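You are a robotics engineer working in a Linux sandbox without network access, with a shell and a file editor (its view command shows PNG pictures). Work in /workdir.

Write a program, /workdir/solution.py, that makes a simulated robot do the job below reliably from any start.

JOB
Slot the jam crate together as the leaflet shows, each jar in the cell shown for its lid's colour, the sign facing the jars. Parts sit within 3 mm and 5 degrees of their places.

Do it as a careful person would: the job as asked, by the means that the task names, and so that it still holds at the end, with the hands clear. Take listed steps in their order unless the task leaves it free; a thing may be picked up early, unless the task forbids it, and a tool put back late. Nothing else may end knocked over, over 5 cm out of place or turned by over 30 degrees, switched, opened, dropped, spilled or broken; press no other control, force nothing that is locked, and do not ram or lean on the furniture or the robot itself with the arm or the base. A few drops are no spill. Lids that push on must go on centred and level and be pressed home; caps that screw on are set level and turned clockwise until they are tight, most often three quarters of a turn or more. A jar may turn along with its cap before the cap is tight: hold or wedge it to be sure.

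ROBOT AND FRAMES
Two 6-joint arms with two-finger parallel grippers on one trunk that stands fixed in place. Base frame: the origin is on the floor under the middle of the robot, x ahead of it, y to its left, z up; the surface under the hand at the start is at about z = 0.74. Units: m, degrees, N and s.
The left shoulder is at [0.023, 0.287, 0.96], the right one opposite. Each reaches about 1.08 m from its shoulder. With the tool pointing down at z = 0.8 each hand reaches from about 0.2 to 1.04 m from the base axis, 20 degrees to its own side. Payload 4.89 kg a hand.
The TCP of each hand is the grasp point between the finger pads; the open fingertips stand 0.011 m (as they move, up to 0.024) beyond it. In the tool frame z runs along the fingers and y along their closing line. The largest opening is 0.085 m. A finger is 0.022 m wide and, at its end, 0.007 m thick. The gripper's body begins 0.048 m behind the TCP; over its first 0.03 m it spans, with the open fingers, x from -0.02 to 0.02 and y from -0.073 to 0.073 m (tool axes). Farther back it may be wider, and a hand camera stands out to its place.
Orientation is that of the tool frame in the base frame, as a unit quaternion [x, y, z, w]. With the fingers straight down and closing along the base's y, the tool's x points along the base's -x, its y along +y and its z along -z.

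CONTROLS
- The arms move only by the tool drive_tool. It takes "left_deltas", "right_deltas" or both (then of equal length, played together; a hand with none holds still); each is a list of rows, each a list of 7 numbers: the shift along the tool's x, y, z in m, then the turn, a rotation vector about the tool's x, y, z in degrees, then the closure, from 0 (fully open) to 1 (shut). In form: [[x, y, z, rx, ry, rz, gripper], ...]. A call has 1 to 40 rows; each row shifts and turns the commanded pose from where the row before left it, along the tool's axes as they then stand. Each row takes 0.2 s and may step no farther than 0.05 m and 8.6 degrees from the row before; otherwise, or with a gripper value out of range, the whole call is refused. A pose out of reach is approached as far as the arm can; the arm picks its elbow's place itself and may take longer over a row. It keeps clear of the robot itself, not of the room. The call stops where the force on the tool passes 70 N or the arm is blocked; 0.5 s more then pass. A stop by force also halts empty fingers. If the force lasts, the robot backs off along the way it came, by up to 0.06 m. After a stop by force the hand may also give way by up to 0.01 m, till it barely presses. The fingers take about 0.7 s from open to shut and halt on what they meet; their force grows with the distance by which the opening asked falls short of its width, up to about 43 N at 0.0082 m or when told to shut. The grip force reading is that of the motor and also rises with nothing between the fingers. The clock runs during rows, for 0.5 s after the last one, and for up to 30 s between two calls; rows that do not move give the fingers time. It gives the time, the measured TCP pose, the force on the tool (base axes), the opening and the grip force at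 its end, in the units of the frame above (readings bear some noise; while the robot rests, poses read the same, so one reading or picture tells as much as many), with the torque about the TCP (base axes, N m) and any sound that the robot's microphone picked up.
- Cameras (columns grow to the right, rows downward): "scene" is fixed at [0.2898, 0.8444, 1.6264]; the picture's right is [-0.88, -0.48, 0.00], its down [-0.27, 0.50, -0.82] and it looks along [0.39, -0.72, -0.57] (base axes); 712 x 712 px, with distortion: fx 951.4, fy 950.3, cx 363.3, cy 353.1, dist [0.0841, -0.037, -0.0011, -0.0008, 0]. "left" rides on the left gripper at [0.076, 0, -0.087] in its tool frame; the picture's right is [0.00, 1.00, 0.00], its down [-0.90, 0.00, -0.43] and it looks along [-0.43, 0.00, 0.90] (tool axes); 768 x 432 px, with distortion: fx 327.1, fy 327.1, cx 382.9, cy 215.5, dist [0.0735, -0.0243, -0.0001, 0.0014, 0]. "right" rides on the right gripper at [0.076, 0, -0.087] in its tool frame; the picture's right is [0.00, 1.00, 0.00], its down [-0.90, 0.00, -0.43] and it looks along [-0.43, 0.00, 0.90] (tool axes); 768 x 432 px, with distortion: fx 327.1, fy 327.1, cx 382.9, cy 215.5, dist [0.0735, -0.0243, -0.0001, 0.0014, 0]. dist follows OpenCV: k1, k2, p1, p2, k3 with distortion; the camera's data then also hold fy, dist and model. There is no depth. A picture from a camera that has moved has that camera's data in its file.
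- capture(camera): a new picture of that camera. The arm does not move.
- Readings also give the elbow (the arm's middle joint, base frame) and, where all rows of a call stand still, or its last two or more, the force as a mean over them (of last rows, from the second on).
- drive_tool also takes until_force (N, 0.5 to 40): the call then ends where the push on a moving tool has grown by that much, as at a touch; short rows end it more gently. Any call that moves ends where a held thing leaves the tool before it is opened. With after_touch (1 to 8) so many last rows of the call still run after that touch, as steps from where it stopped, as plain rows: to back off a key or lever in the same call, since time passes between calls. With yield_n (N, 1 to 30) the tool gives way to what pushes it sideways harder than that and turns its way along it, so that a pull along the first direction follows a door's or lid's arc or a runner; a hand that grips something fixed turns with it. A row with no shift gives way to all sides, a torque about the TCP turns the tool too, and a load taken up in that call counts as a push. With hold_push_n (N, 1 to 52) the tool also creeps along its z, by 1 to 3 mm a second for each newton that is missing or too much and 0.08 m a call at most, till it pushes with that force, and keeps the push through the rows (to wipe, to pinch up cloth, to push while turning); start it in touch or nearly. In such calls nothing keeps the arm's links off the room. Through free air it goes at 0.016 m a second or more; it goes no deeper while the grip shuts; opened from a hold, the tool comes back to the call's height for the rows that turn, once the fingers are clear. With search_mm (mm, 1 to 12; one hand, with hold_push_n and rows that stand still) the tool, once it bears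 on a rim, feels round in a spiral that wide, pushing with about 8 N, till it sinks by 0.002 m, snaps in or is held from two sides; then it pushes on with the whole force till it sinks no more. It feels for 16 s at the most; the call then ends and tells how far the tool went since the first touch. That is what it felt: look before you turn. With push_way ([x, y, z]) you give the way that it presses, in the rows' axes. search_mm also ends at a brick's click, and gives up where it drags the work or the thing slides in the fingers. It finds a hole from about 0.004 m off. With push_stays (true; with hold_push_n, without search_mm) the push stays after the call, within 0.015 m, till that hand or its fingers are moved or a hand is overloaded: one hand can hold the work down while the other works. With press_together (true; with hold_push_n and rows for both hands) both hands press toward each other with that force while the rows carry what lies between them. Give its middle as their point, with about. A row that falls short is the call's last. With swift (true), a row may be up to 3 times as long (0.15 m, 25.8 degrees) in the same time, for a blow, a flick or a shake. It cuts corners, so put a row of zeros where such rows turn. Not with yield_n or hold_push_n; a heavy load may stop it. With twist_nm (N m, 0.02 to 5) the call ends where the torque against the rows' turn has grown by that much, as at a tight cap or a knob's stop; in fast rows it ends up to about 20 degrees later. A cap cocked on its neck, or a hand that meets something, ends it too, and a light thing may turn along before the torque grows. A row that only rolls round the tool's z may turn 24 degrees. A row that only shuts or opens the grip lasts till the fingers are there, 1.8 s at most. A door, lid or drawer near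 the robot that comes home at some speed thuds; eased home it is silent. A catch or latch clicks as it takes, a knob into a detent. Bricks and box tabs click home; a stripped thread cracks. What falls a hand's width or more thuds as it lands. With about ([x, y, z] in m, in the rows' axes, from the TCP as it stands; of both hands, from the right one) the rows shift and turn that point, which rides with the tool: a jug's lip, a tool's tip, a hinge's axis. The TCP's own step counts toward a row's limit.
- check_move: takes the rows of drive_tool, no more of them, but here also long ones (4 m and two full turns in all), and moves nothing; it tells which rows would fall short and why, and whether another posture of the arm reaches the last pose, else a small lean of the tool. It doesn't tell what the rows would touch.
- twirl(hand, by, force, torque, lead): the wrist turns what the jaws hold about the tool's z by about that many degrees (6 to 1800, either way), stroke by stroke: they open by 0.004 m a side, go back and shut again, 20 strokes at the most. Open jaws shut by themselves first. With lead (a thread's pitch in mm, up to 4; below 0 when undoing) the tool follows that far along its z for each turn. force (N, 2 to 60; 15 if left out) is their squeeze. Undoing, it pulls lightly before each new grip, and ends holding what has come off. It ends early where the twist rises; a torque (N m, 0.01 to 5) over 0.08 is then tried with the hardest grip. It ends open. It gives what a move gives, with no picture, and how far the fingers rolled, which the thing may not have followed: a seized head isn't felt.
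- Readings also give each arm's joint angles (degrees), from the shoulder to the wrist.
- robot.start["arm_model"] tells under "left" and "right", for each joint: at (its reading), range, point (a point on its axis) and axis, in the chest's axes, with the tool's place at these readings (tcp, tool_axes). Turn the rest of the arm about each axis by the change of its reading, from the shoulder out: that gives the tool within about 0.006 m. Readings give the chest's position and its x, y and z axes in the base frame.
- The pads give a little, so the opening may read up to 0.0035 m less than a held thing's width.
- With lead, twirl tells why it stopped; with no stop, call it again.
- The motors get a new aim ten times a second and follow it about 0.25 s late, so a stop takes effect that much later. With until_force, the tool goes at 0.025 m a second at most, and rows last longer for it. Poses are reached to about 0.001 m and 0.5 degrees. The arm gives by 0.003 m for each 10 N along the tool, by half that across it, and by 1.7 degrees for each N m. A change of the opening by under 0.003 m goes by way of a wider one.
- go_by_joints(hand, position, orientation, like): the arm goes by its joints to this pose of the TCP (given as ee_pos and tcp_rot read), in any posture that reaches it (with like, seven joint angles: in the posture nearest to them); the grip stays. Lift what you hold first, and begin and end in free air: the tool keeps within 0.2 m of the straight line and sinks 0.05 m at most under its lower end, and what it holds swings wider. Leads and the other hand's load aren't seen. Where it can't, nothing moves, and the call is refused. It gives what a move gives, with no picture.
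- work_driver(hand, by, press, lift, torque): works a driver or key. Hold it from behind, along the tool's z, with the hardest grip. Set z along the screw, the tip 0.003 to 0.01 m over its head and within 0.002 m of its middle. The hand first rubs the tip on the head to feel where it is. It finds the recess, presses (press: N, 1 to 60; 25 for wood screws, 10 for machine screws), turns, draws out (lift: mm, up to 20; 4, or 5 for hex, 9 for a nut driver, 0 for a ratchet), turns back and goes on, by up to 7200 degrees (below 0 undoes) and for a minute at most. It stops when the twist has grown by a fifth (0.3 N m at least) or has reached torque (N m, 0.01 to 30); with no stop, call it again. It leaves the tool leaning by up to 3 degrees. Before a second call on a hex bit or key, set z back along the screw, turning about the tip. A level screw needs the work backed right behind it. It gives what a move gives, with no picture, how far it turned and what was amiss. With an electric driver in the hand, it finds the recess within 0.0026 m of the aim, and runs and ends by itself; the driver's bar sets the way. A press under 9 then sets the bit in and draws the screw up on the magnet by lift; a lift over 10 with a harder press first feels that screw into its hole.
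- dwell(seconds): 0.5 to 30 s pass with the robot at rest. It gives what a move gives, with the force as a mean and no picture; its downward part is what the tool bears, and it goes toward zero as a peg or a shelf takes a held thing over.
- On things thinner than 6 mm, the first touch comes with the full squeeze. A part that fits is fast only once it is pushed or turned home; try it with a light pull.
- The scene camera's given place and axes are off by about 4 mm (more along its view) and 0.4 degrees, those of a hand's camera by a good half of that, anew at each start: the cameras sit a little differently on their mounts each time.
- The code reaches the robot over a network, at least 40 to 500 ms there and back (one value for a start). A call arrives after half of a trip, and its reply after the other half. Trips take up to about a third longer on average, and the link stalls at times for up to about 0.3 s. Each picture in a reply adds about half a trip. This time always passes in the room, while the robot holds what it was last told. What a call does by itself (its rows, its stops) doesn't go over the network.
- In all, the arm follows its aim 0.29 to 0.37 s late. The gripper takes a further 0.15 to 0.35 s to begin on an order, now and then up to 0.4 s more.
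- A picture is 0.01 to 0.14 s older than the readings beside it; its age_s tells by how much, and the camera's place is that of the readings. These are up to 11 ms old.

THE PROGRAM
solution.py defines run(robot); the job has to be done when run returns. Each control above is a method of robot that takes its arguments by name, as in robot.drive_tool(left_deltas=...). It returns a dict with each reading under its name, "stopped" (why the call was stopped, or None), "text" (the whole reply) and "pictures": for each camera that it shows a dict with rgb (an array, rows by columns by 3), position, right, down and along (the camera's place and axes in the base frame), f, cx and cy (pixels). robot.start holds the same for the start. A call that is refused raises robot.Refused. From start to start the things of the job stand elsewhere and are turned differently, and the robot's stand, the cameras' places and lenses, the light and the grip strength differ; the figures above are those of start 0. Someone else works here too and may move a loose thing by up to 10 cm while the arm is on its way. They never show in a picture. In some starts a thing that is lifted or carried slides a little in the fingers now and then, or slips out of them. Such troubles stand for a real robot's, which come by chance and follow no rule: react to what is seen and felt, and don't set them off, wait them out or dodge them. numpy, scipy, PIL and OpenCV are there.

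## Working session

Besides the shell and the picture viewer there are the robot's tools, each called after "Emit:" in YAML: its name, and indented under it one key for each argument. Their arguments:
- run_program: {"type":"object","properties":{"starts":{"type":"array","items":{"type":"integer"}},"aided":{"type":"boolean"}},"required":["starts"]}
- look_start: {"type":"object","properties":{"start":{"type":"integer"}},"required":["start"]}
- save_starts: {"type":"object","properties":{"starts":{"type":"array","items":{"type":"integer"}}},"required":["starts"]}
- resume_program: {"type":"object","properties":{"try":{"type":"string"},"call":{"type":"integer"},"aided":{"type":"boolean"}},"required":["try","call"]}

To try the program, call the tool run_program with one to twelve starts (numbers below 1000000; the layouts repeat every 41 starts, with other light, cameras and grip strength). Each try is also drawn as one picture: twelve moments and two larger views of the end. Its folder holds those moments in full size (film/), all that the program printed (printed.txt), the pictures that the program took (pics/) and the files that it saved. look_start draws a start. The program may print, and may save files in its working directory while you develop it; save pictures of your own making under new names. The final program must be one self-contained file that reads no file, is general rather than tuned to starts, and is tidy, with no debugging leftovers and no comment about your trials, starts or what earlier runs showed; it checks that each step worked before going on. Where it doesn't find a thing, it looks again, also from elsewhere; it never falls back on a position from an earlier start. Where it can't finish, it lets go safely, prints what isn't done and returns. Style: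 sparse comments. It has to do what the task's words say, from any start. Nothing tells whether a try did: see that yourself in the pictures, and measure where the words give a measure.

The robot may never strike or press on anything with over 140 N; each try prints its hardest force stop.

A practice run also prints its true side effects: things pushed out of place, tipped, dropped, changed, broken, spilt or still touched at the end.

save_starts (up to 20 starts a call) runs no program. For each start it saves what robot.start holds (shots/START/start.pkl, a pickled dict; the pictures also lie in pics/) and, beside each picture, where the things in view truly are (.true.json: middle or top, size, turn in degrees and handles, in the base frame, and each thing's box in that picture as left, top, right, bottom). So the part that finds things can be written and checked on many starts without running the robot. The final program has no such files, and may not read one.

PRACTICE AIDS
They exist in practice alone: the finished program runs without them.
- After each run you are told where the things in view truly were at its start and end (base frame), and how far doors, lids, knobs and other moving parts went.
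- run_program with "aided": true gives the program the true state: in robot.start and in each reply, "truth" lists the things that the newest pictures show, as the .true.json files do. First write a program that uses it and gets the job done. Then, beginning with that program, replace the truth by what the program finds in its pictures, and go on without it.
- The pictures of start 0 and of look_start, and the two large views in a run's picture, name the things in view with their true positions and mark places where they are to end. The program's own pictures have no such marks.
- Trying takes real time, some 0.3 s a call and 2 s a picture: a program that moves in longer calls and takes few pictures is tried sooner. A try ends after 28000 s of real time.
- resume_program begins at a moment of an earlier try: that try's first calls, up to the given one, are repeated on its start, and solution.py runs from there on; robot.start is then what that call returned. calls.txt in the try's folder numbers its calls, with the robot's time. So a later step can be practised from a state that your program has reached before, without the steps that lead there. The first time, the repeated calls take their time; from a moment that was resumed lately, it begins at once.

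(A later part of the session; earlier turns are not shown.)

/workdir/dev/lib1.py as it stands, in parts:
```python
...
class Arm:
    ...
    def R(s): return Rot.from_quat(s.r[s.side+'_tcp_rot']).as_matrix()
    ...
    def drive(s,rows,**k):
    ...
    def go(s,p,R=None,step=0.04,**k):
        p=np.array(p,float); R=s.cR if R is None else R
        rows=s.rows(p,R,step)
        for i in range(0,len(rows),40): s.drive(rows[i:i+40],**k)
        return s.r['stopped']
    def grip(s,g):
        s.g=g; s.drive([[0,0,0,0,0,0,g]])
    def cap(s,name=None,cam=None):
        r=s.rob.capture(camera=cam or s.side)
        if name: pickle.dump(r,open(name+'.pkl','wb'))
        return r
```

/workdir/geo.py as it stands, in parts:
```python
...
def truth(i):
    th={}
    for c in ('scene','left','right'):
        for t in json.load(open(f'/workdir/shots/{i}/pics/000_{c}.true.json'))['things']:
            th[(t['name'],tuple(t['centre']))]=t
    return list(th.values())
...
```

```bash
cd /workdir; ls runs; head -80 runs/*_start0/printed.txt | cut -c1-200
```

```text
004_start7
005_start7
006_start0
006_start1
006_start2
006_start3
006_start4
006_start5
crate end [0.674, 0.2, 0.773]
   grip 14.7 [-0.0, -0.0, 16.0] tilt 0 w 0.0058 41.3 z 0.774 
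   lift 16.2 [-0.0, -0.0, 16.0] tilt 0 w 0.0058 41.7 z 0.828 
   carry 18.1 [-1.0, 0.0, 17.0] tilt 0 w 0.0058 41.1 z 0.867 
   carry 21.2 [-1.0, 0.0, 17.0] tilt 0 w 0.0058 41.0 z 0.867 
   carry 23.3 [-1.0, 0.0, 17.0] tilt 0 w 0.0058 41.4 z 0.867 
   carry 24.6 [-1.0, -0.0, 17.0] tilt 0 w 0.0058 41.3 z 0.829 
   extra 28.4 {'stopped in row 15 (left hand)': "the force on the tool changed by as much as was asked; the commanded pose now lies on the row's line, as far along as the tool got"}
   down 28.4 [-0.0, 0.0, 17.0] tilt 0 w 0.0058 41.4 z 0.773 stopped in row 15 (left hand): the force on the tool changed by as much as was asked; the commanded pose now l
   open 29.7 [-0.0, 0.0, 17.0] tilt 0 w 0.0261 0.0 z 0.773 
crate end [0.71, 0.2, 0.773]
   grip 41.9 [1.0, 0.0, 14.0] tilt 0 w 0.0058 41.8 z 0.773 
   lift 43.4 [0.0, -0.0, 14.0] tilt 0 w 0.0058 41.5 z 0.827 
   carry 45.3 [1.0, -0.0, 14.0] tilt 0 w 0.0058 41.3 z 0.868 
   carry 48.5 [1.0, 1.0, 14.0] tilt 0 w 0.0058 42.0 z 0.869 
   carry 50.4 [1.0, 0.0, 14.0] tilt 0 w 0.0058 41.5 z 0.869 
   carry 51.7 [1.0, 0.0, 14.0] tilt 0 w 0.0058 41.9 z 0.828 
   extra 55.6 {'stopped in row 15 (left hand)': "the force on the tool changed by as much as was asked; the commanded pose now lies on the row's line, as far along as the tool got"}
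   down 55.6 [1.0, -0.0, 14.0] tilt 0 w 0.0058 41.8 z 0.773 stopped in row 15 (left hand): the force on the tool changed by as much as was asked; the commanded pose now l
   open 56.9 [1.0, -0.0, 14.0] tilt 0 w 0.026 0.1 z 0.773 
short divider [0.746, 0.2, 0.773]
   grip 69.1 [1.0, -0.0, 16.0] tilt 0 w 0.0061 41.7 z 0.773 
   lift 70.6 [2.0, 1.0, 15.0] tilt 0 w 0.0061 41.7 z 0.827 
   carry 72.5 [1.0, -0.0, 16.0] tilt 0 w 0.0061 41.3 z 0.865 
   carry 75.7 [1.0, -0.0, 15.0] tilt 0 w 0.0061 41.2 z 0.867 
   carry 77.7 [1.0, -0.0, 16.0] tilt 0 w 0.0061 41.3 z 0.867 
   carry 79.0 [1.0, -0.0, 15.0] tilt 0 w 0.0061 41.3 z 0.829 
   extra 82.7 {'stopped in row 15 (left hand)': "the force on the tool changed by as much as was asked; the commanded pose now lies on the row's line, as far along as the tool got"}
   down 82.7 [1.0, -0.0, 15.0] tilt 0 w 0.0061 41.3 z 0.774 stopped in row 15 (left hand): the force on the tool changed by as much as was asked; the commanded pose now l
   open 84.0 [1.0, -0.0, 16.0] tilt 0 w 0.026 0.0 z 0.773 
short divider [0.782, 0.2, 0.773]
   grip 96.2 [-1.0, -0.0, 16.0] tilt 0 w 0.0062 41.8 z 0.774 
   lift 97.8 [-1.0, -0.0, 16.0] tilt 0 w 0.0062 41.7 z 0.828 
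   carry 99.7 [-1.0, 0.0, 16.0] tilt 0 w 0.0062 41.2 z 0.867 
   carry 102.8 [-1.0, -0.0, 17.0] tilt 0 w 0.0062 41.4 z 0.866 
   carry 104.8 [-1.0, -0.0, 16.0] tilt 0 w 0.0062 41.4 z 0.868 
   carry 106.2 [-1.0, -0.0, 16.0] tilt 0 w 0.0062 41.3 z 0.828 
   extra 110.0 {'stopped in row 15 (left hand)': "the force on the tool changed by as much as was asked; the commanded pose now lies on the row's line, as far along as the tool got"}
   down 110.0 [-1.0, -0.0, 17.0] tilt 0 w 0.0062 41.4 z 0.773 stopped in row 15 (left hand): the force on the tool changed by as much as was asked; the commanded pose now l
   open 111.3 [-1.0, -0.0, 17.0] tilt 0 w 0.0261 0.0 z 0.773 
lemon curd taster jar [0.634, -0.355, 0.778]
   grip 126.3 [1.0, -0.0, 33.0] tilt 0 w 0.0511 40.4 z 0.778 
   lift 128.2 [1.0, 0.0, 41.0] tilt 0 w 0.0434 40.3 z 0.876 
   carry 129.5 [1.0, 0.0, 41.0] tilt 0 w 0.0434 40.5 z 0.875 
   carry 130.9 [1.0, -0.0, 40.0] tilt 1 w 0.0434 40.9 z 0.877 
   carry 132.2 [1.0, -0.0, 40.0] tilt 0 w 0.0434 40.2 z 0.877 
   carry 133.5 [1.0, 0.0, 40.0] tilt 0 w 0.0434 40.8 z 0.876 
   extra 136.4 {'stopped in row 5 (right hand)': "the force on the tool changed by as much as was asked; the commanded pose now lies on the row's line, as far along as the tool got"}
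   down 136.4 [1.0, 0.0, 41.0] tilt 0 w 0.0434 40.6 z 0.778 stopped in row 5 (right hand): the force on the tool changed by as much as was asked; the commanded pose now l
   open 137.9 [2.0, 0.0, 41.0] tilt 0 w 0.0727 0.0 z 0.778 
gooseberry taster jar [0.678, -0.497, 0.778]
   grip 147.1 [-1.0, 0.0, 36.0] tilt 0 w 0.0482 42.5 z 0.778 
   lift 149.0 [-1.0, 0.0, 40.0] tilt 0 w 0.0436 41.4 z 0.877 
   carry 150.3 [-1.0, 0.0, 40.0] tilt 0 w 0.0436 41.6 z 0.879 
   carry 151.7 [-0.0, 0.0, 41.0] tilt 0 w 0.0436 41.3 z 0.881 
   carry 153.0 [-1.0, 0.0, 40.0] tilt 0 w 0.0436 41.9 z 0.875 
   carry 154.3 [-1.0, 0.0, 40.0] tilt 0 w 0.0436 41.4 z 0.875 
   extra 157.0 {'stopped in row 4 (right hand)': "the force on the tool changed by as much as was asked; the commanded pose now lies on the row's line, as far along as the tool got"}
   down 157.0 [-1.0, 0.0, 40.0] tilt 0 w 0.0436 41.1 z 0.778 stopped in row 4 (right hand): the force on the tool changed by as much as was asked; the commanded pose now l
   open 158.4 [-1.0, 0.0, 40.0] tilt 0 w 0.0727 0.1 z 0.778 
```

```bash
cd /workdir; grep -H MOVED runs/006*/printed.txt | cut -c1-170 | head -24; for i in 1 3; do echo == $i; grep -v extra runs/006_start$i/printed.txt | cut -c1-90 | head -22; done; for i in 2 4 5; do echo == $i; grep -E "grip|down" runs/006_start$i/printed.txt | grep -v extra | awk '{printf "%s%s%s t%s | ",$3,$4,$5,$7} END{print ""}'; done; grep -h extra runs/006*/printed.txt | grep -v "stopped in row" | cut -c1-200
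```

```text
runs/006_start2/printed.txt:MOVED 122.6 short divider [0.787, 0.401, 0.791] [0.783, 0.401, 0.773] 88.0 90.0 0 hand left [0.7827 0.4012 0.8866]
== 1
crate end [0.675, 0.385, 0.773]
   grip 13.9 [-0.0, 0.0, 14.0] tilt 0 w 0.0059 25.1 z 0.774 
   lift 15.5 [1.0, 0.0, 15.0] tilt 0 w 0.0059 24.9 z 0.828 
   carry 17.5 [0.0, 0.0, 14.0] tilt 0 w 0.0059 24.6 z 0.87 
   carry 20.8 [1.0, 1.0, 15.0] tilt 0 w 0.0059 24.6 z 0.869 
   carry 22.8 [0.0, 0.0, 14.0] tilt 0 w 0.0059 25.0 z 0.867 
   carry 24.1 [1.0, 0.0, 15.0] tilt 0 w 0.0059 24.7 z 0.826 
   down 28.0 [0.0, 0.0, 15.0] tilt 0 w 0.0059 24.3 z 0.773 stopped in row 15 (left hand): 
   open 29.4 [0.0, 0.0, 15.0] tilt 0 w 0.0258 0.1 z 0.773 
crate end [0.712, 0.387, 0.773]
   grip 37.0 [18.0, 4.0, 96.0] tilt 0 w 0.0002 20.6 z 0.773 
   lift 38.4 [0.0, 1.0, 69.0] tilt 0 w 0.0002 20.8 z 0.773 
   open 39.9 [0.0, 1.0, 69.0] tilt 0 w 0.0261 0.1 z 0.773 
short divider [0.747, 0.389, 0.773]
   grip 45.4 [35.0, 3.0, 147.0] tilt 0 w 0.0 20.9 z 0.773 
   lift 48.3 [1.0, -2.0, 70.0] tilt 0 w 0.0 21.6 z 0.773 
   open 49.6 [1.0, -2.0, 70.0] tilt 0 w 0.0259 0.1 z 0.773 
short divider [0.783, 0.391, 0.773]
   grip 56.0 [35.0, -2.0, 148.0] tilt 0 w 0.0001 21.2 z 0.773 
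   lift 58.0 [0.0, -1.0, 73.0] tilt 0 w 0.0001 20.6 z 0.773 
   open 59.7 [0.0, -1.0, 73.0] tilt 0 w 0.0261 0.0 z 0.773 
apricot taster jar [0.726, -0.126, 0.786]
== 3
crate end [0.724, 0.35, 0.773]
   grip 21.3 [-1.0, -0.0, 14.0] tilt 0 w 0.0057 43.3 z 0.774 
   lift 23.2 [-1.0, -0.0, 15.0] tilt 0 w 0.0057 43.8 z 0.827 
   carry 25.5 [-1.0, -1.0, 14.0] tilt 0 w 0.0057 44.0 z 0.868 
   carry 28.5 [-15.0, 9.0, 139.0] tilt 90 w 0.0 36.6 z 0.743 stopped in row 11 (left hand)
   open 30.4 [-15.0, 9.0, 140.0] tilt 90 w 0.0258 0.0 z 0.743 
crate end [0.76, 0.35, 0.773]
   grip 42.6 [-0.0, 0.0, 17.0] tilt 0 w 0.006 43.0 z 0.774 
   lift 44.4 [-1.0, 0.0, 18.0] tilt 0 w 0.006 43.4 z 0.826 
   carry 46.9 [-1.0, 0.0, 18.0] tilt 0 w 0.006 43.5 z 0.865 
   carry 50.3 [0.0, -0.0, 18.0] tilt 0 w 0.006 43.9 z 0.866 
   carry 52.8 [-0.0, -0.0, 17.0] tilt 0 w 0.006 43.4 z 0.865 
   carry 54.4 [-1.0, -0.0, 17.0] tilt 0 w 0.006 43.2 z 0.826 
   down 57.6 [-1.0, -0.0, 18.0] tilt 0 w 0.006 43.2 z 0.791 stopped in row 11 (left hand):
   open 59.3 [0.0, 1.0, 18.0] tilt 0 w 0.0259 0.1 z 0.791 
short divider [0.799, 0.35, 0.773]
   grip 73.1 [-0.0, -0.0, 25.0] tilt 1 w 0.006 43.7 z 0.774 
   lift 74.8 [0.0, 0.0, 25.0] tilt 0 w 0.006 44.0 z 0.817 
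   carry 77.0 [0.0, -1.0, 25.0] tilt 0 w 0.006 43.2 z 0.859 
   carry 80.4 [0.0, -0.0, 26.0] tilt 1 w 0.006 44.0 z 0.858 
   carry 82.8 [0.0, -0.0, 25.0] tilt 1 w 0.006 44.1 z 0.859 
   carry 84.5 [0.0, -0.0, 25.0] tilt 1 w 0.006 43.9 z 0.819 
== 2
[-0.0,0.0,15.0] t0 | [-1.0,-0.0,16.0] t0 | [-0.0,0.0,18.0] t0 | [-1.0,-0.0,18.0] t0 | [-0.0,0.0,16.0] t0 | [-1.0,0.0,32.0] t0 | [-1.0,-1.0,17.0] t0 | [-1.0,-0.0,16.0] t0 | [3.0,-0.0,35.0] t0 | [2.0,0.0,41.0] t0 | [-1.0,0.0,33.0] t0 | [-1.0,-0.0,41.0] t0 | [0.0,0.0,38.0] t0 | [-0.0,0.0,40.0] t1 | [-1.0,-1.0,35.0] t0 | [-2.0,0.0,43.0] t0 | [-0.0,0.0,38.0] t0 | [-1.0,0.0,40.0] t1 | [-2.0,0.0,35.0] t0 | [-1.0,0.0,40.0] t0 | 
== 4
[-0.0,0.0,15.0] t0 | [-0.0,0.0,15.0] t0 | [0.0,0.0,16.0] t0 | [-0.0,0.0,16.0] t0 | [-0.0,-0.0,16.0] t0 | [-1.0,0.0,16.0] t0 | [-0.0,-0.0,17.0] t0 | [-1.0,0.0,18.0] t0 | [1.0,0.0,36.0] t0 | [1.0,0.0,40.0] t0 | [0.0,1.0,36.0] t0 | [0.0,0.0,41.0] t0 | [2.0,-0.0,37.0] t0 | [1.0,-0.0,40.0] t0 | [0.0,-0.0,36.0] t0 | [0.0,-0.0,40.0] t0 | [-1.0,-0.0,37.0] t0 | [-1.0,-0.0,39.0] t0 | 
== 5
[-0.0,0.0,15.0] t0 | [-1.0,-1.0,15.0] t0 | [0.0,-0.0,15.0] t0 | [0.0,0.0,16.0] t0 | [0.0,-1.0,18.0] t0 | [0.0,-0.0,18.0] t0 | [1.0,0.0,15.0] t0 | [1.0,0.0,15.0] t0 | [2.0,0.0,36.0] t0 | [2.0,0.0,40.0] t0 | [2.0,-0.0,35.0] t0 | [2.0,0.0,40.0] t1 | [0.0,0.0,37.0] t0 | [-0.0,0.0,40.0] t0 | [-2.0,0.0,36.0] t0 | [-2.0,-0.0,41.0] t0 | [3.0,-1.0,38.0] t0 | [3.0,1.0,39.0] t0 | [0.0,0.0,36.0] t0 | [1.0,-0.0,40.0] t0 | 
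```

```bash
cd /workdir; grep extra runs/006_start1/printed.txt | head -5 | cut -c1-330; grep extra runs/006_start3/printed.txt | head -2 | cut -c1-330;  sed -n 20,32p runs/006_start2/printed.txt | cut -c1-100; grep -v extra runs/006_start3/printed.txt | sed -n 22,34p | cut -c1-90
```

```text
   extra 28.0 {'stopped in row 15 (left hand)': "the force on the tool changed by as much as was asked; the commanded pose now lies on the row's line, as far along as the tool got"}
   extra 82.7 {'stopped in row 5 (right hand)': "the force on the tool changed by as much as was asked; the commanded pose now lies on the row's line, as far along as the tool got"}
   extra 103.4 {'stopped in row 4 (right hand)': "the force on the tool changed by as much as was asked; the commanded pose now lies on the row's line, as far along as the tool got"}
   extra 125.3 {'stopped in row 6 (right hand)': "the force on the tool changed by as much as was asked; the commanded pose now lies on the row's line, as far along as the tool got"}
   extra 28.5 {'stopped in row 11 (left hand)': 'the held thing left the tool; the commanded pose is now the measured one'}
   extra 57.6 {'stopped in row 11 (left hand)': "the force on the tool changed by as much as was asked; the commanded pose now lies on the row's line, as far along as the tool got"}
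   open 63.1 [-1.0, -0.0, 18.0] tilt 0 w 0.0261 0.0 z 0.773 
short divider [0.746, 0.4, 0.773]
   grip 76.3 [-0.0, 0.0, 16.0] tilt 0 w 0.0058 40.5 z 0.773 
   lift 78.1 [-0.0, -0.0, 15.0] tilt 0 w 0.0058 40.5 z 0.827 
   carry 80.2 [-1.0, -0.0, 15.0] tilt 0 w 0.0058 40.3 z 0.869 
   carry 83.5 [-1.0, -1.0, 16.0] tilt 0 w 0.0058 40.9 z 0.867 
   carry 85.9 [-0.0, -0.0, 16.0] tilt 0 w 0.0058 40.0 z 0.867 
   carry 87.4 [-1.0, 0.0, 15.0] tilt 0 w 0.0058 40.7 z 0.83 
   extra 90.7 {'stopped in row 12 (left hand)': "the force on the tool changed by as much as was ask
   down 90.7 [-1.0, 0.0, 32.0] tilt 0 w 0.0058 40.9 z 0.773 stopped in row 12 (left hand): the force
   open 92.2 [-1.0, -0.0, 32.0] tilt 0 w 0.0263 0.1 z 0.773 
short divider [0.782, 0.4, 0.773]
   grip 105.5 [-1.0, -1.0, 17.0] tilt 0 w 0.0061 40.3 z 0.773 
   carry 84.5 [0.0, -0.0, 25.0] tilt 1 w 0.006 43.9 z 0.819 
   down 87.1 [-0.0, -0.0, 26.0] tilt 1 w 0.006 43.3 z 0.791 stopped in row 9 (left hand): 
   open 89.0 [0.0, -1.0, 44.0] tilt 0 w 0.026 0.0 z 0.773 
short divider [0.835, 0.35, 0.773]
   grip 103.0 [-1.0, 0.0, 17.0] tilt 1 w 0.0061 43.3 z 0.774 
   lift 104.9 [-1.0, 0.0, 17.0] tilt 1 w 0.0061 43.0 z 0.827 
   carry 107.2 [-1.0, 0.0, 17.0] tilt 1 w 0.0061 43.8 z 0.869 
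   carry 110.7 [-1.0, -0.0, 18.0] tilt 1 w 0.0061 43.9 z 0.867 
   carry 113.1 [-1.0, 0.0, 17.0] tilt 1 w 0.0061 43.8 z 0.868 
   carry 114.7 [-0.0, 0.0, 17.0] tilt 1 w 0.0061 43.4 z 0.829 
   down 118.9 [-1.0, -0.0, 17.0] tilt 0 w 0.0061 43.3 z 0.774 stopped in row 15 (left hand
   open 120.7 [-1.0, -0.0, 18.0] tilt 0 w 0.0263 0.1 z 0.773 
lemon curd taster jar [0.721, -0.331, 0.778]
```

View /workdir/runs/006_start1/film.png

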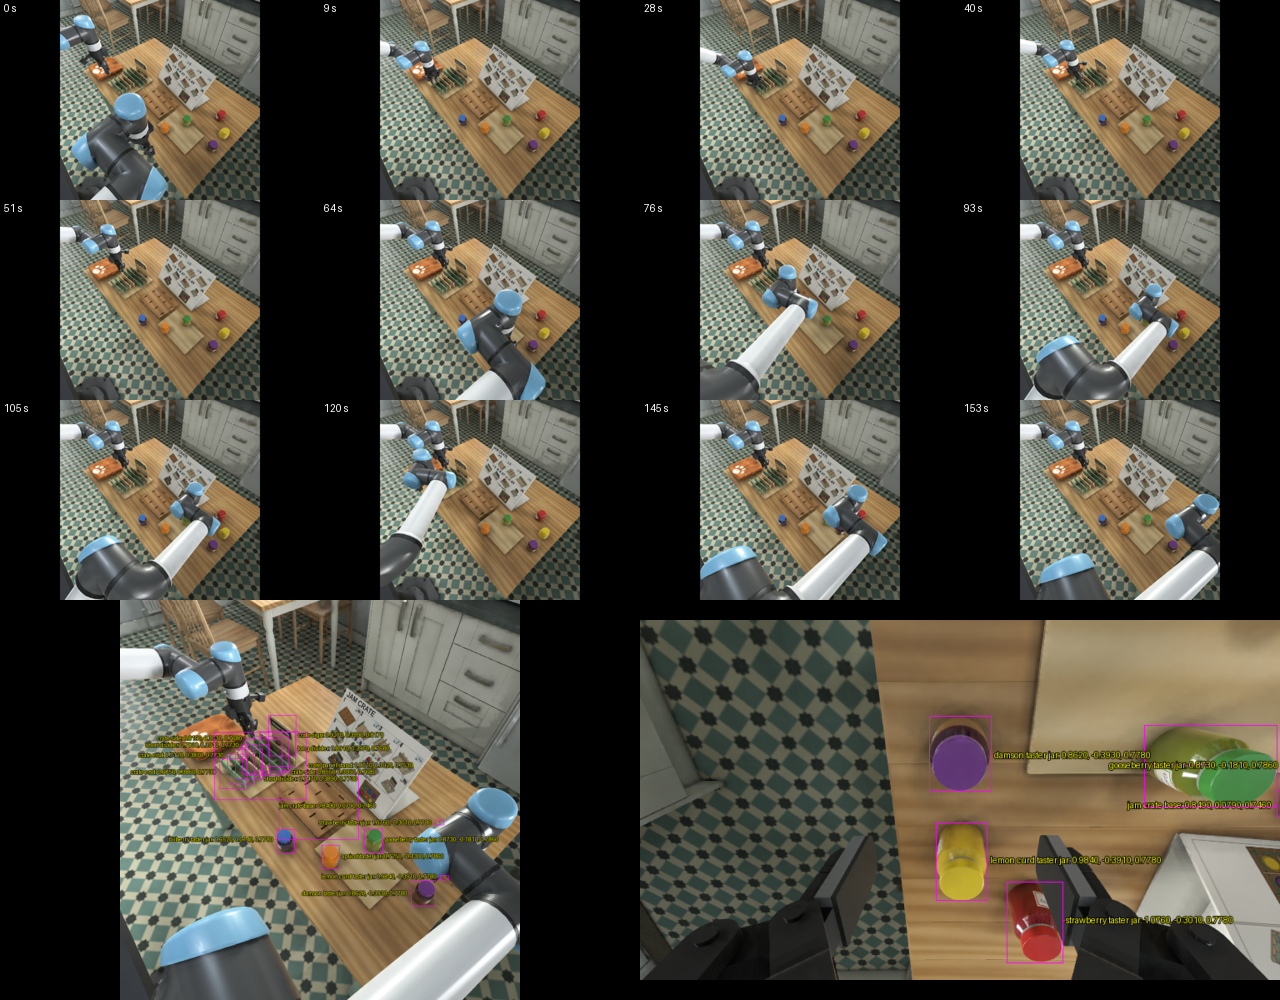

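```bash
cd /workdir; cat > kin.py <<'E'
import numpy as np
from scipy.spatial.transform import Rotation as Rot
def down(a, lean=0.0):
    a=np.radians(a); x=np.array([np.cos(a),np.sin(a),0]); z=np.array([0,0,-1.])
    c,s=np.cos(np.radians(lean)),np.sin(np.radians(lean))
    return np.c_[x,np.cross(z,x),z]@np.array([[c,0,s],[0,1,0],[-s,0,c]])
def ik(side,p,R):
    m=np.array([1,1. if side=='left' else -1.,1])
    z=R[:,2]*m; x=R[:,0]*m
    W=p*m-0.242*z-[0.06,0.42,0.96]
    h=np.arctan2(W[1],W[0])+np.arcsin(0.134/np.hypot(W[0],W[1]))
    er=np.array([np.cos(h),np.sin(h),0]); n=np.array([-er[1],er[0],0])
    a6=np.cross(z,n); s=np.linalg.norm(a6); a6/=s
    P=W-0.1*a6; d=np.hypot(P@er,P[2])
    q6=np.degrees(np.arctan2(s,-z@n))
    q7=np.degrees(np.arctan2(np.cross(a6,-x)@-z,-x@a6))
    return 0.817-d,-np.degrees(h),q6,q7
if __name__=='__main__':
    from geo import *
    for side,p,q,j in (('left',[0.8126, 0.1534, 0.7883],[0.031, 1.0, 0.003, 0.0],[9.9, 53.5, 0.0, 64.3, 117.7, 90.3, 6.3]),('right',[0.7013, -0.0489, 0.9221],[0.629, -0.628, -0.325, -0.324],[3.5, 36.0, 0.0, 93.7, 134.5, 35.6, -84.1])):
        r=ik(side,np.array(p),Rot.from_quat(q).as_matrix()); d=.817-r[0]
        print(r,np.degrees(np.arccos((d*d-.425**2-.392**2)/2/.425/.392)),j)
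    def need(side,p,a,lift,marg=.008,lim=62):
        for l in sorted(range(-lim,lim+1,2),key=abs):
            if all(ik(side,np.array(p)+[0,0,dz],down(a,l))[0]>marg for dz in (0,lift)): return abs(l)
        return 99
    for i in range(41):
        T=truth(i); b=[t for t in T if t['name']=='jam crate base'][0]; s=[t for t in T if t['name']=='crate sign'][0]
        a=np.radians(b['yaw']); u=np.array([np.cos(a),np.sin(a),0]); v=np.array([-u[1],u[0],0]); c=np.array(b['centre'])-.0107*v; c[2]=0
        cr=[need('left',c+k*.066*u+[0,0,.78],b['yaw']+90,.03) for k in(-1.5,-.5,.5,1.5)]
        lo=[need('left',c+k*.066*v+[0,0,.78],b['yaw'],.05) for k in(-1,0,1)]
        sg=need('left',c+.094*v+[0,0,.86],b['yaw'],.02)
        def jn(p,lift): return min(need('right',p,aa,lift,lim=50) for aa in range(0,180,15))
        ce=max(jn(c+k*.066*u+j*.033*v+[0,0,.835],.06) for k in(-1,1) for j in(-1,1))
        js=max(jn(np.array(t['centre'])+[0,0,.045],.03) for t in T if t['name'].endswith('jar'))
        print(i,b['centre'][:2],b['yaw'],'cross',cr,'long',lo,'sign',sg,'| racksign',need('left',np.array(s['centre'])+[0,0,.05],s['yaw'],.045),'racklong',need('left',np.array(s['centre'])+[-.036,0,-.04],s['yaw'],.05),'| cell',ce,'jar',js)
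E
python3 kin.py
```

```text
(np.float64(0.12585759733113033), np.float64(9.948967788859353), np.float64(90.3401183103004), np.float64(6.397911730474117)) 64.51094967798552 [9.9, 53.5, 0.0, 64.3, 117.7, 90.3, 6.3]
(np.float64(0.2574781664623763), np.float64(3.5263160493238086), np.float64(35.52567834613863), np.float64(-84.1122696223538)) 93.65212394672955 [3.5, 36.0, 0.0, 93.7, 134.5, 35.6, -84.1]
0 [0.701, -0.083] 111.0 cross [0, 0, 0, 0] long [0, 0, 0] sign 0 | racksign 0 racklong 0 | cell 0 jar 16
1 [0.849, 0.079] -91.0 cross [0, 0, 0, 0] long [0, 0, 0] sign 26 | racksign 0 racklong 0 | cell 22 jar 30
2 [0.823, 0.126] -92.0 cross [0, 0, 0, 0] long [0, 0, 0] sign 0 | racksign 0 racklong 0 | cell 24 jar 0
3 [0.747, 0.018] -4.0 cross [0, 0, 0, 0] long [0, 0, 0] sign 0 | racksign 99 racklong 0 | cell 0 jar 36
4 [0.846, -0.02] -101.0 cross [0, 0, 0, 4] long [0, 0, 46] sign 99 | racksign 0 racklong 0 | cell 10 jar 0
5 [0.825, 0.013] 74.0 cross [0, 0, 0, 0] long [99, 0, 0] sign 0 | racksign 0 racklong 0 | cell 14 jar 0
6 [0.785, -0.045] -108.0 cross [0, 0, 0, 0] long [0, 0, 4] sign 99 | racksign 0 racklong 0 | cell 0 jar 18
7 [0.815, 0.052] -93.0 cross [0, 0, 0, 0] long [0, 0, 0] sign 10 | racksign 0 racklong 0 | cell 12 jar 0
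8 [0.883, 0.015] -89.0 cross [0, 0, 4, 14] long [0, 0, 36] sign 99 | racksign 99 racklong 0 | cell 20 jar 0
9 [0.74, 0.002] -84.0 cross [0, 0, 0, 0] long [0, 0, 0] sign 0 | racksign 99 racklong 0 | cell 0 jar 32
10 [0.847, 0.002] -90.0 cross [0, 0, 0, 6] long [0, 0, 16] sign 38 | racksign 0 racklong 0 | cell 12 jar 0
11 [0.849, -0.02] -99.0 cross [0, 0, 0, 6] long [0, 0, 40] sign 99 | racksign 0 racklong 0 | cell 10 jar 0
12 [0.744, -0.078] -151.0 cross [0, 0, 0, 0] long [0, 0, 0] sign 12 | racksign 0 racklong 0 | cell 0 jar 14
13 [0.896, -0.064] -83.0 cross [0, 8, 22, 99] long [0, 20, 99] sign 99 | racksign 99 racklong 0 | cell 12 jar 14
14 [0.888, 0.149] 175.0 cross [99, 0, 0, 0] long [0, 0, 0] sign 0 | racksign 99 racklong 0 | cell 99 jar 44
15 [0.813, -0.007] -89.0 cross [0, 0, 0, 0] long [0, 0, 2] sign 18 | racksign 0 racklong 0 | cell 4 jar 0
16 [0.818, 0.129] -98.0 cross [0, 0, 0, 0] long [0, 0, 0] sign 0 | racksign 0 racklong 0 | cell 24 jar 14
17 [0.825, -0.051] -99.0 cross [0, 0, 0, 6] long [0, 0, 28] sign 99 | racksign 0 racklong 0 | cell 2 jar 10
18 [0.834, -0.078] -91.0 cross [0, 0, 6, 18] long [0, 2, 30] sign 52 | racksign 2 racklong 0 | cell 0 jar 4
19 [0.717, 0.06] 6.0 cross [0, 0, 0, 0] long [0, 0, 0] sign 0 | racksign 0 racklong 0 | cell 0 jar 14
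20 [0.819, 0.01] -88.0 cross [0, 0, 0, 0] long [0, 0, 0] sign 18 | racksign 0 racklong 0 | cell 6 jar 0
21 [0.741, -0.013] -98.0 cross [0, 0, 0, 0] long [0, 0, 0] sign 0 | racksign 99 racklong 0 | cell 0 jar 12
22 [0.751, 0.013] -32.0 cross [0, 0, 0, 0] long [0, 0, 0] sign 0 | racksign 0 racklong 0 | cell 0 jar 16
23 [0.816, 0.11] -90.0 cross [0, 0, 0, 0] long [0, 0, 0] sign 0 | racksign 0 racklong 0 | cell 20 jar 10
24 [0.753, 0.006] 4.0 cross [0, 0, 0, 0] long [0, 0, 0] sign 0 | racksign 0 racklong 0 | cell 0 jar 32
25 [0.813, -0.01] 0.0 cross [0, 0, 0, 26] long [0, 0, 0] sign 0 | racksign 0 racklong 0 | cell 6 jar 0
26 [0.878, 0.072] 81.0 cross [4, 0, 0, 0] long [99, 0, 0] sign 0 | racksign 99 racklong 0 | cell 34 jar 20
27 [0.822, 0.034] 96.0 cross [2, 0, 0, 0] long [4, 0, 0] sign 0 | racksign 0 racklong 0 | cell 14 jar 12
28 [0.826, -0.001] -80.0 cross [0, 0, 0, 6] long [0, 0, 4] sign 16 | racksign 0 racklong 0 | cell 4 jar 4
29 [0.683, 0.075] 84.0 cross [0, 0, 0, 0] long [0, 0, 0] sign 0 | racksign 0 racklong 0 | cell 0 jar 22
30 [0.846, 0.095] -84.0 cross [0, 0, 0, 0] long [0, 0, 0] sign 12 | racksign 0 racklong 0 | cell 22 jar 0
31 [0.828, -0.009] -79.0 cross [0, 0, 0, 10] long [0, 0, 6] sign 18 | racksign 0 racklong 0 | cell 4 jar 14
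32 [0.824, 0.072] -93.0 cross [0, 0, 0, 0] long [0, 0, 0] sign 12 | racksign 0 racklong 0 | cell 16 jar 0
33 [0.832, 0.093] -89.0 cross [0, 0, 0, 0] long [0, 0, 0] sign 8 | racksign 0 racklong 0 | cell 20 jar 0
34 [0.738, 0.108] 48.0 cross [0, 0, 0, 0] long [0, 0, 0] sign 0 | racksign 0 racklong 0 | cell 8 jar 32
35 [0.829, 0.123] -10.0 cross [0, 0, 0, 16] long [0, 0, 0] sign 0 | racksign 99 racklong 0 | cell 26 jar 12
36 [0.785, 0.012] 3.0 cross [0, 0, 0, 6] long [0, 0, 0] sign 0 | racksign 99 racklong 0 | cell 4 jar 8
37 [0.808, -0.095] -95.0 cross [0, 0, 2, 12] long [0, 0, 26] sign 48 | racksign 0 racklong 0 | cell 0 jar 32
38 [0.765, 0.062] 179.0 cross [0, 0, 0, 0] long [0, 0, 0] sign 0 | racksign 0 racklong 0 | cell 8 jar 16
39 [0.881, -0.094] -84.0 cross [0, 8, 24, 99] long [0, 20, 99] sign 99 | racksign 99 racklong 0 | cell 6 jar 8
40 [0.772, 0.068] 100.0 cross [0, 0, 0, 0] long [0, 0, 0] sign 0 | racksign 99 racklong 0 | cell 8 jar 30
```

```bash
cd /workdir; cat >> dev/lib1.py <<'E'
_f=open('log.txt','w')
def print(*a):
    _f.write(' '.join(map(str,a))+'\n'); _f.flush()
E
cat > dev/e4.py <<'E'
def run(robot):
    L=Arm(robot,'left'); L.g=1.0
    a=-93.16+270; R=down(a); T=np.array([0.80896,0.1520,0.800])
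    def st(w):
        e=R.T@(L.p-T)*1e3; r=L.r
        print(w,r['t'],'e',e.round(1),'rot',np.degrees(Rot.from_matrix(R.T@L.R).as_rotvec()).round(2),'F',(R.T@r['left_contact_force']).round(1),'M',(R.T@r['left_moment']).round(2),(r['stopped'] or '')[:12],[(t['centre'],t['yaw']) for t in r['truth'] if t['name']=='jam crate base' or (t['name']=='crate end' and t['centre'][1]<.3)])
    for i in range(3):
        L.r=robot.go_by_joints(hand='left',position=list(T+[0,0,.002*i]),orientation=list(Rot.from_matrix(R).as_quat()),like=L.r['left_joint angles']); st('joints')
    L.cp=T+[0,0,.004]; L.cR=R
    for dy in (0,0.0006,-0.0012):
        P=T+R@[0,dy,0]
        L.go(P,R); st(f'hover {dy}')
        L.go(P-[0,0,.013],R,step=.001,until_force=3); st('touch')
        if L.p[2]>.793:
            L.drive([[0,s*.0005,0,0,0,0,1] for s in [1]*4+[-1]*8+[1]*4],hold_push_n=4); st('wiggle')
        L.go(np.r_[L.cp[:2],.800],R,step=.003); st('up')
    L.go(T,R); L.go(T-[0,0,.013],R,step=.001,until_force=3); st('touch')
    if L.p[2]>.793:
        L.drive([[0,0,0,0,0,0,1]]*2,hold_push_n=5,search_mm=3); st('search')
    L.drive([[0,0,0,0,0,0,1]]*5,hold_push_n=15); st('push')
    z=L.p[2]
    L.go(np.r_[L.p[:2],z+.006],step=.001); st('pull')
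    L.go(np.r_[L.p[:2],z],step=.001,until_force=3); st('back')
    L.go(L.cp+[-.11,0.01,0.001],down(a+10),step=.01); st('drag')
    L.cap('a')
    L.grip(.7); L.go(L.cp+[0,0,.1]); st('up')
    L.go([.71,.35,.88],down(90)); L.go([.71,.35,.79],step=.02); L.grip(1); L.go([.67,.35,.79],step=.005); st('rack'); L.grip(.7); L.go([.67,.35,.9]); L.cap('b')
E
cat dev/lib1.py dev/e4.py > solution.py
```

```text
(no output)
```

Emit:
resume_program:
  try: "004_start7"
  call: 47
  aided: true

```text
start 7: the program ran to its end; ended at 118 s after 30 calls; force stops 0; side effects: none; picture: runs/007_start7/film.png
truly, at the start (base frame, m): jam crate base middle [0.815, 0.052, 0.746], turned -93.0 degrees; crate end middle [0.674, 0.35, 0.773], turned -90.0 degrees; short divider middle [0.746, 0.35, 0.773], turned -90.0 degrees; short divider middle [0.782, 0.35, 0.773], turned -90.0 degrees; crate end middle [0.71, 0.35, 0.773], turned -90.0 degrees; crate side middle [0.818, 0.35, 0.768], turned -90.0 degrees; long divider middle [0.89, 0.35, 0.768], turned -90.0 degrees; crate side middle [0.854, 0.35, 0.768], turned -90.0 degrees; crate sign middle [0.926, 0.35, 0.817], turned -90.0 degrees; strawberry taster jar middle [0.876, -0.338, 0.786], turned -61.0 degrees; apricot taster jar middle [0.718, -0.126, 0.786], turned 166.0 degrees; lemon curd taster jar middle [0.733, -0.244, 0.786], turned 70.0 degrees; bilberry taster jar middle [0.835, -0.149, 0.786], turned -82.0 degrees; damson taster jar middle [0.627, -0.192, 0.778], turned -154.0 degrees; crate panel stand middle [0.8, 0.35, 0.753], turned -90.0 degrees; taster jar board middle [0.805, -0.24, 0.744], turned -90.0 degrees
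truly, at the end (base frame, m): jam crate base middle [0.725, 0.066, 0.746], turned -82.0 degrees; crate end middle [0.7, 0.162, 0.766], turned 8.0 degrees; short divider middle [0.707, 0.35, 0.773], turned -90.0 degrees; short divider middle [0.743, 0.351, 0.773], turned -90.0 degrees; crate end middle [0.67, 0.351, 0.773], turned -90.0 degrees; crate side middle [0.779, 0.351, 0.768], turned -90.0 degrees; long divider middle [0.851, 0.351, 0.768], turned -90.0 degrees; crate side middle [0.815, 0.351, 0.768], turned -90.0 degrees; crate sign middle [0.882, 0.351, 0.817], turned -90.0 degrees; strawberry taster jar middle [0.876, -0.338, 0.786], turned -61.0 degrees; apricot taster jar middle [0.718, -0.126, 0.786], turned 166.0 degrees; lemon curd taster jar middle [0.733, -0.244, 0.786], turned 70.0 degrees; gooseberry taster jar middle [0.795, -0.44, 0.778], turned 61.0 degrees; bilberry taster jar middle [0.835, -0.149, 0.786], turned -82.0 degrees; damson taster jar middle [0.627, -0.192, 0.778], turned -154.0 degrees; crate panel stand middle [0.761, 0.351, 0.753], turned -90.0 degrees
```

```bash
cd /workdir; grep -v "extra.*stopped in" runs/007_start7/log.txt | cut -c1-200
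```

```text
joints 64.3 e [ 0.2  0.2 -0.1] rot [-0.23  0.01  0.05] F [0.  0.1 0.8] M [ 0.04 -0.04 -0.04]  [([0.815, 0.052, 0.746], -93.0), ([0.809, 0.152, 0.777], -3.0)]
joints 65.3 e [-0.1  0.1 -2. ] rot [-0.11  0.    0.05] F [0.7 0.2 0.5] M [-0.01  0.    0.  ]  [([0.815, 0.052, 0.746], -93.0), ([0.809, 0.152, 0.779], -3.0)]
joints 66.3 e [-0.1  0.  -4.1] rot [-0.11  0.    0.05] F [0.2 0.3 0.5] M [-0.02 -0.01  0.02]  [([0.815, 0.052, 0.746], -93.0), ([0.809, 0.152, 0.781], -3.0)]
hover 0 67.4 e [0.1 0.3 0.1] rot [-0.11  0.    0.05] F [0.4 0.9 0. ] M [-0.02  0.02  0.04]  [([0.815, 0.052, 0.746], -93.0), ([0.809, 0.152, 0.777], -3.0)]
touch 71.2 e [ 0.6 -0.  10.7] rot [-0.11  0.    0.05] F [-0.1  0.1 -0.5] M [0.   0.01 0.  ] stopped in r [([0.815, 0.052, 0.746], -93.0), ([0.809, 0.152, 0.767], -3.0)]
up 72.8 e [ 0.7 -0.   0.3] rot [-0.11  0.    0.05] F [ 0.4 -0.   0.9] M [ 0.    0.02 -0.01]  [([0.815, 0.052, 0.746], -93.0), ([0.809, 0.152, 0.777], -3.0)]
hover 0.0006 73.9 e [0.  1.  0.4] rot [ 0.    0.   -0.07] F [ 0.5 -0.9  0.8] M [-0.06  0.    0.02]  [([0.815, 0.052, 0.746], -93.0), ([0.809, 0.153, 0.777], -3.0)]
touch 75.5 e [-0.2  0.4  1.6] rot [-0.11  0.    0.05] F [-0.5 -1.4 -0.5] M [0.07 0.02 0.01] stopped in r [([0.815, 0.053, 0.746], -93.0), ([0.81, 0.152, 0.776], -3.0)]
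wiggle 79.6 e [-1.   0.6  9.8] rot [0.   0.   0.16] F [ 1.3 -1.3  0.4] M [0.08 0.03 0.08]  [([0.816, 0.053, 0.746], -93.0), ([0.81, 0.152, 0.767], -3.0)]
up 81.2 e [-0.5  1.   0.2] rot [-0.23  0.01  0.05] F [-0.2 -0.9 -0.3] M [0.01 0.01 0.02]  [([0.816, 0.054, 0.746], -93.0), ([0.81, 0.153, 0.777], -3.0)]
hover -0.0012 82.2 e [-0.2 -0.3 -0.1] rot [-0.23  0.01  0.05] F [-0.5 -0.1  0.6] M [-0.05  0.05  0.01]  [([0.816, 0.054, 0.746], -93.0), ([0.81, 0.152, 0.777], -3.0)]
touch 84.1 e [ 0.5 -0.3  1.3] rot [-0.11  0.    0.05] F [-0.7 -0.1 -0.3] M [0.04 0.03 0.  ] stopped in r [([0.815, 0.052, 0.746], -93.0), ([0.809, 0.152, 0.776], -3.0)]
wiggle 88.1 e [ 0.1 -0.9 10.9] rot [0.   0.   0.05] F [-1.3 -1.1 -3.7] M [ 0.05  0.05 -0.02]  [([0.815, 0.052, 0.746], -93.0), ([0.809, 0.151, 0.766], -3.0)]
up 89.7 e [ 0.5 -0.9  2.8] rot [-0.11  0.    0.05] F [ 0.5 -1.1  0.6] M [-0.02 -0.02  0.01]  [([0.815, 0.052, 0.746], -93.0), ([0.809, 0.151, 0.774], -3.0)]
touch 93.9 e [ 0.9  0.3 10.8] rot [-0.11  0.    0.05] F [ 0.4  0.1 -0.1] M [-0.02 -0.05  0.  ] stopped in r [([0.815, 0.053, 0.746], -93.0), ([0.808, 0.152, 0.767], -3.0)]
push 95.7 e [ 0.5 -0.1 10.7] rot [-0.23  0.01 -0.07] F [  3.2   2.2 -16.1] M [-0.04  0.12  0.01]  [([0.815, 0.053, 0.746], -93.0), ([0.809, 0.152, 0.766], -3.0)]
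pull 97.9 e [ 1.3 -0.1 10.8] rot [-0.11  0.    0.05] F [ 1.5 -0.8 -4.5] M [ 0.06 -0.07  0.01]  [([0.815, 0.053, 0.746], -93.0), ([0.808, 0.152, 0.766], -3.0)]
back 98.9 e [ 1.3 -0.1 10.8] rot [-0.12 -0.11  0.05] F [-1.3 -0.4 -4.5] M [ 0.02  0.01 -0.02]  [([0.815, 0.053, 0.746], -93.0), ([0.808, 0.152, 0.766], -3.0)]
drag 102.1 e [109.8   3.9  11.1] rot [  0.22  -0.24 -10.16] F [-2.   0.  -2.5] M [ 0.   -0.1  -0.16]  [([0.725, 0.065, 0.746], -82.0), ([0.7, 0.162, 0.767], 7.0)]
up 105.5 e [112.1   4.  -89.4] rot [  0.22  -0.24 -10.04] F [-0.8 -0.2  0. ] M [ 0.01  0.02 -0.01]  [([0.725, 0.066, 0.746], -82.0), ([0.7, 0.162, 0.766], 8.0)]
rack 114.8 e [149.5 190.   11.5] rot [ 0.12 -0.13 86.68] F [-2.5  1.   0.4] M [-0.   -0.08 -0.02]  [([0.725, 0.066, 0.746], -82.0), ([0.7, 0.162, 0.766], 8.0)]
```

```bash
cd /workdir; cat > dev/e5.py <<'E'
def run(robot):
    L=Arm(robot,'left'); R=Arm(robot,'right')
    def T(a,name): return [t for t in a.r['truth'] if t['name']==name]
    def near(a,name): return min(T(a,name),key=lambda t:np.linalg.norm(t['centre']-a.p))
    L.go([.62,.35,1.12]); R.go([.65,-.35,1.15]); L.cap('L0'); R.cap('R0')
    R.go([.80,-.35,1.08]); R.cap('R1'); L.go([.5,.5,1.1]); R.go([.72,-.05,1.1]); R.cap('R2'); R.go([.5,-.45,1.1])
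    L.go([.70,.12,1.05]); L.cap('L1'); L.go([.6,.35,1.05]); L.cap(cam='scene'); L.cap(); L.grip(.7)
    ps=sorted(T(L,'crate end')+T(L,'short divider'),key=lambda k:k['centre'][0])
    def shuttle(a,k,pts,wmin,tag):
        last=None;t0=a.r['t']
        for j in range(14):
            if j in(9,10,11): a.r=robot.dwell(seconds=3)
            else: a.go(pts[j%2],step=.025)
            t=near(a,k['name']); o=a.R.T@(t['centre']-a.p)*1e3
            if last is None or np.linalg.norm(o-last)>1.9 or abs(t['tilt']-lt)>1.5: print(tag,'leg',j,round(a.r['t']-t0,1),o.round().tolist(),'tilt',t['tilt'],'w',a.w); last=o; lt=t['tilt']
            if a.w<wmin:
                a.r=robot.dwell(seconds=1.5); t=near(a,k['name']); print(tag,'DROP',t['centre'],t['tilt'],a.p); a.cp=a.p; return False
        return True
    for i,k in enumerate(ps[:3]):
        c=np.array(k['centre']); a=(k['yaw']%180); Rg=down(a)
        L.g=.7; L.go(c+[0,0,.12],Rg); L.go(c+[0,0,.08],Rg)
        if i==0: L.cap('P0')
        L.go(c+[0,0,.014],Rg,step=.02); L.grip(1); L.go(c+[0,0,.075],step=.015)
        if shuttle(L,k,[c+[0,-.2,.075],c+[0,-.05,.075]],.003,f'P{i}'):
            L.go(c+[0,0,.075]); L.go(c+[0,0,.012],step=.004,until_force=4); L.grip(.7); L.go(L.cp+[0,0,.08])
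        else:
            L.g=0; L.go(np.r_[L.cp[:2],.97],down(135)); L.cap(f'D{i}a'); L.go(L.cp+[-.08,.05,0],down(180)); L.cap(f'D{i}b')
    L.go([0.45,0.5,1.05],down(180)); R.go([0.65,-0.3,1.1]); R.cap(); R.cap(cam='scene'); R.grip(0)
    js=[k for k in R.r['truth'] if k['name'].endswith('jar')]
    n=0
    for k in js:
        c=np.array(k['centre']); far=np.hypot(c[0]-.06,c[1]+.42)>.86
        if k['tilt'] and not far:
            R.go(c+[0,0,.17]); R.cap(f'T{k["name"][:3]}a'); R.go(c+[0,0,.17],down(120)); R.cap(f'T{k["name"][:3]}b'); R.go(R.cp,down(180))
        if k['tilt'] or far or n>2: continue
        n+=1
        R.g=.15; R.go(c+[0,0,.17]); R.cap(f'J{n}a'); t=near(R,k['name'])
        if t['centre']!=k['centre']: print('MOVED',k,t)
        c=np.array(t['centre']); R.go(c+[0,0,.1]); R.go(c+[0,0,.025 if n==2 else .044],step=.02,until_force=10); R.grip(1)
        R.go(c+[0,0,.08],step=.02); R.cap(f'J{n}h')
        if shuttle(R,k,[c+[0,.02,.14],c+[0,0,.075]],.02,f'J{n}'):
            R.go(c+[0,0,.075]); R.go(c+[0,0,.02],step=.004,until_force=4)
        R.grip(.15); R.go(np.r_[R.cp[:2],.96])
E
cat dev/lib1.py dev/e5.py > solution.py
```

```text
(no output)
```

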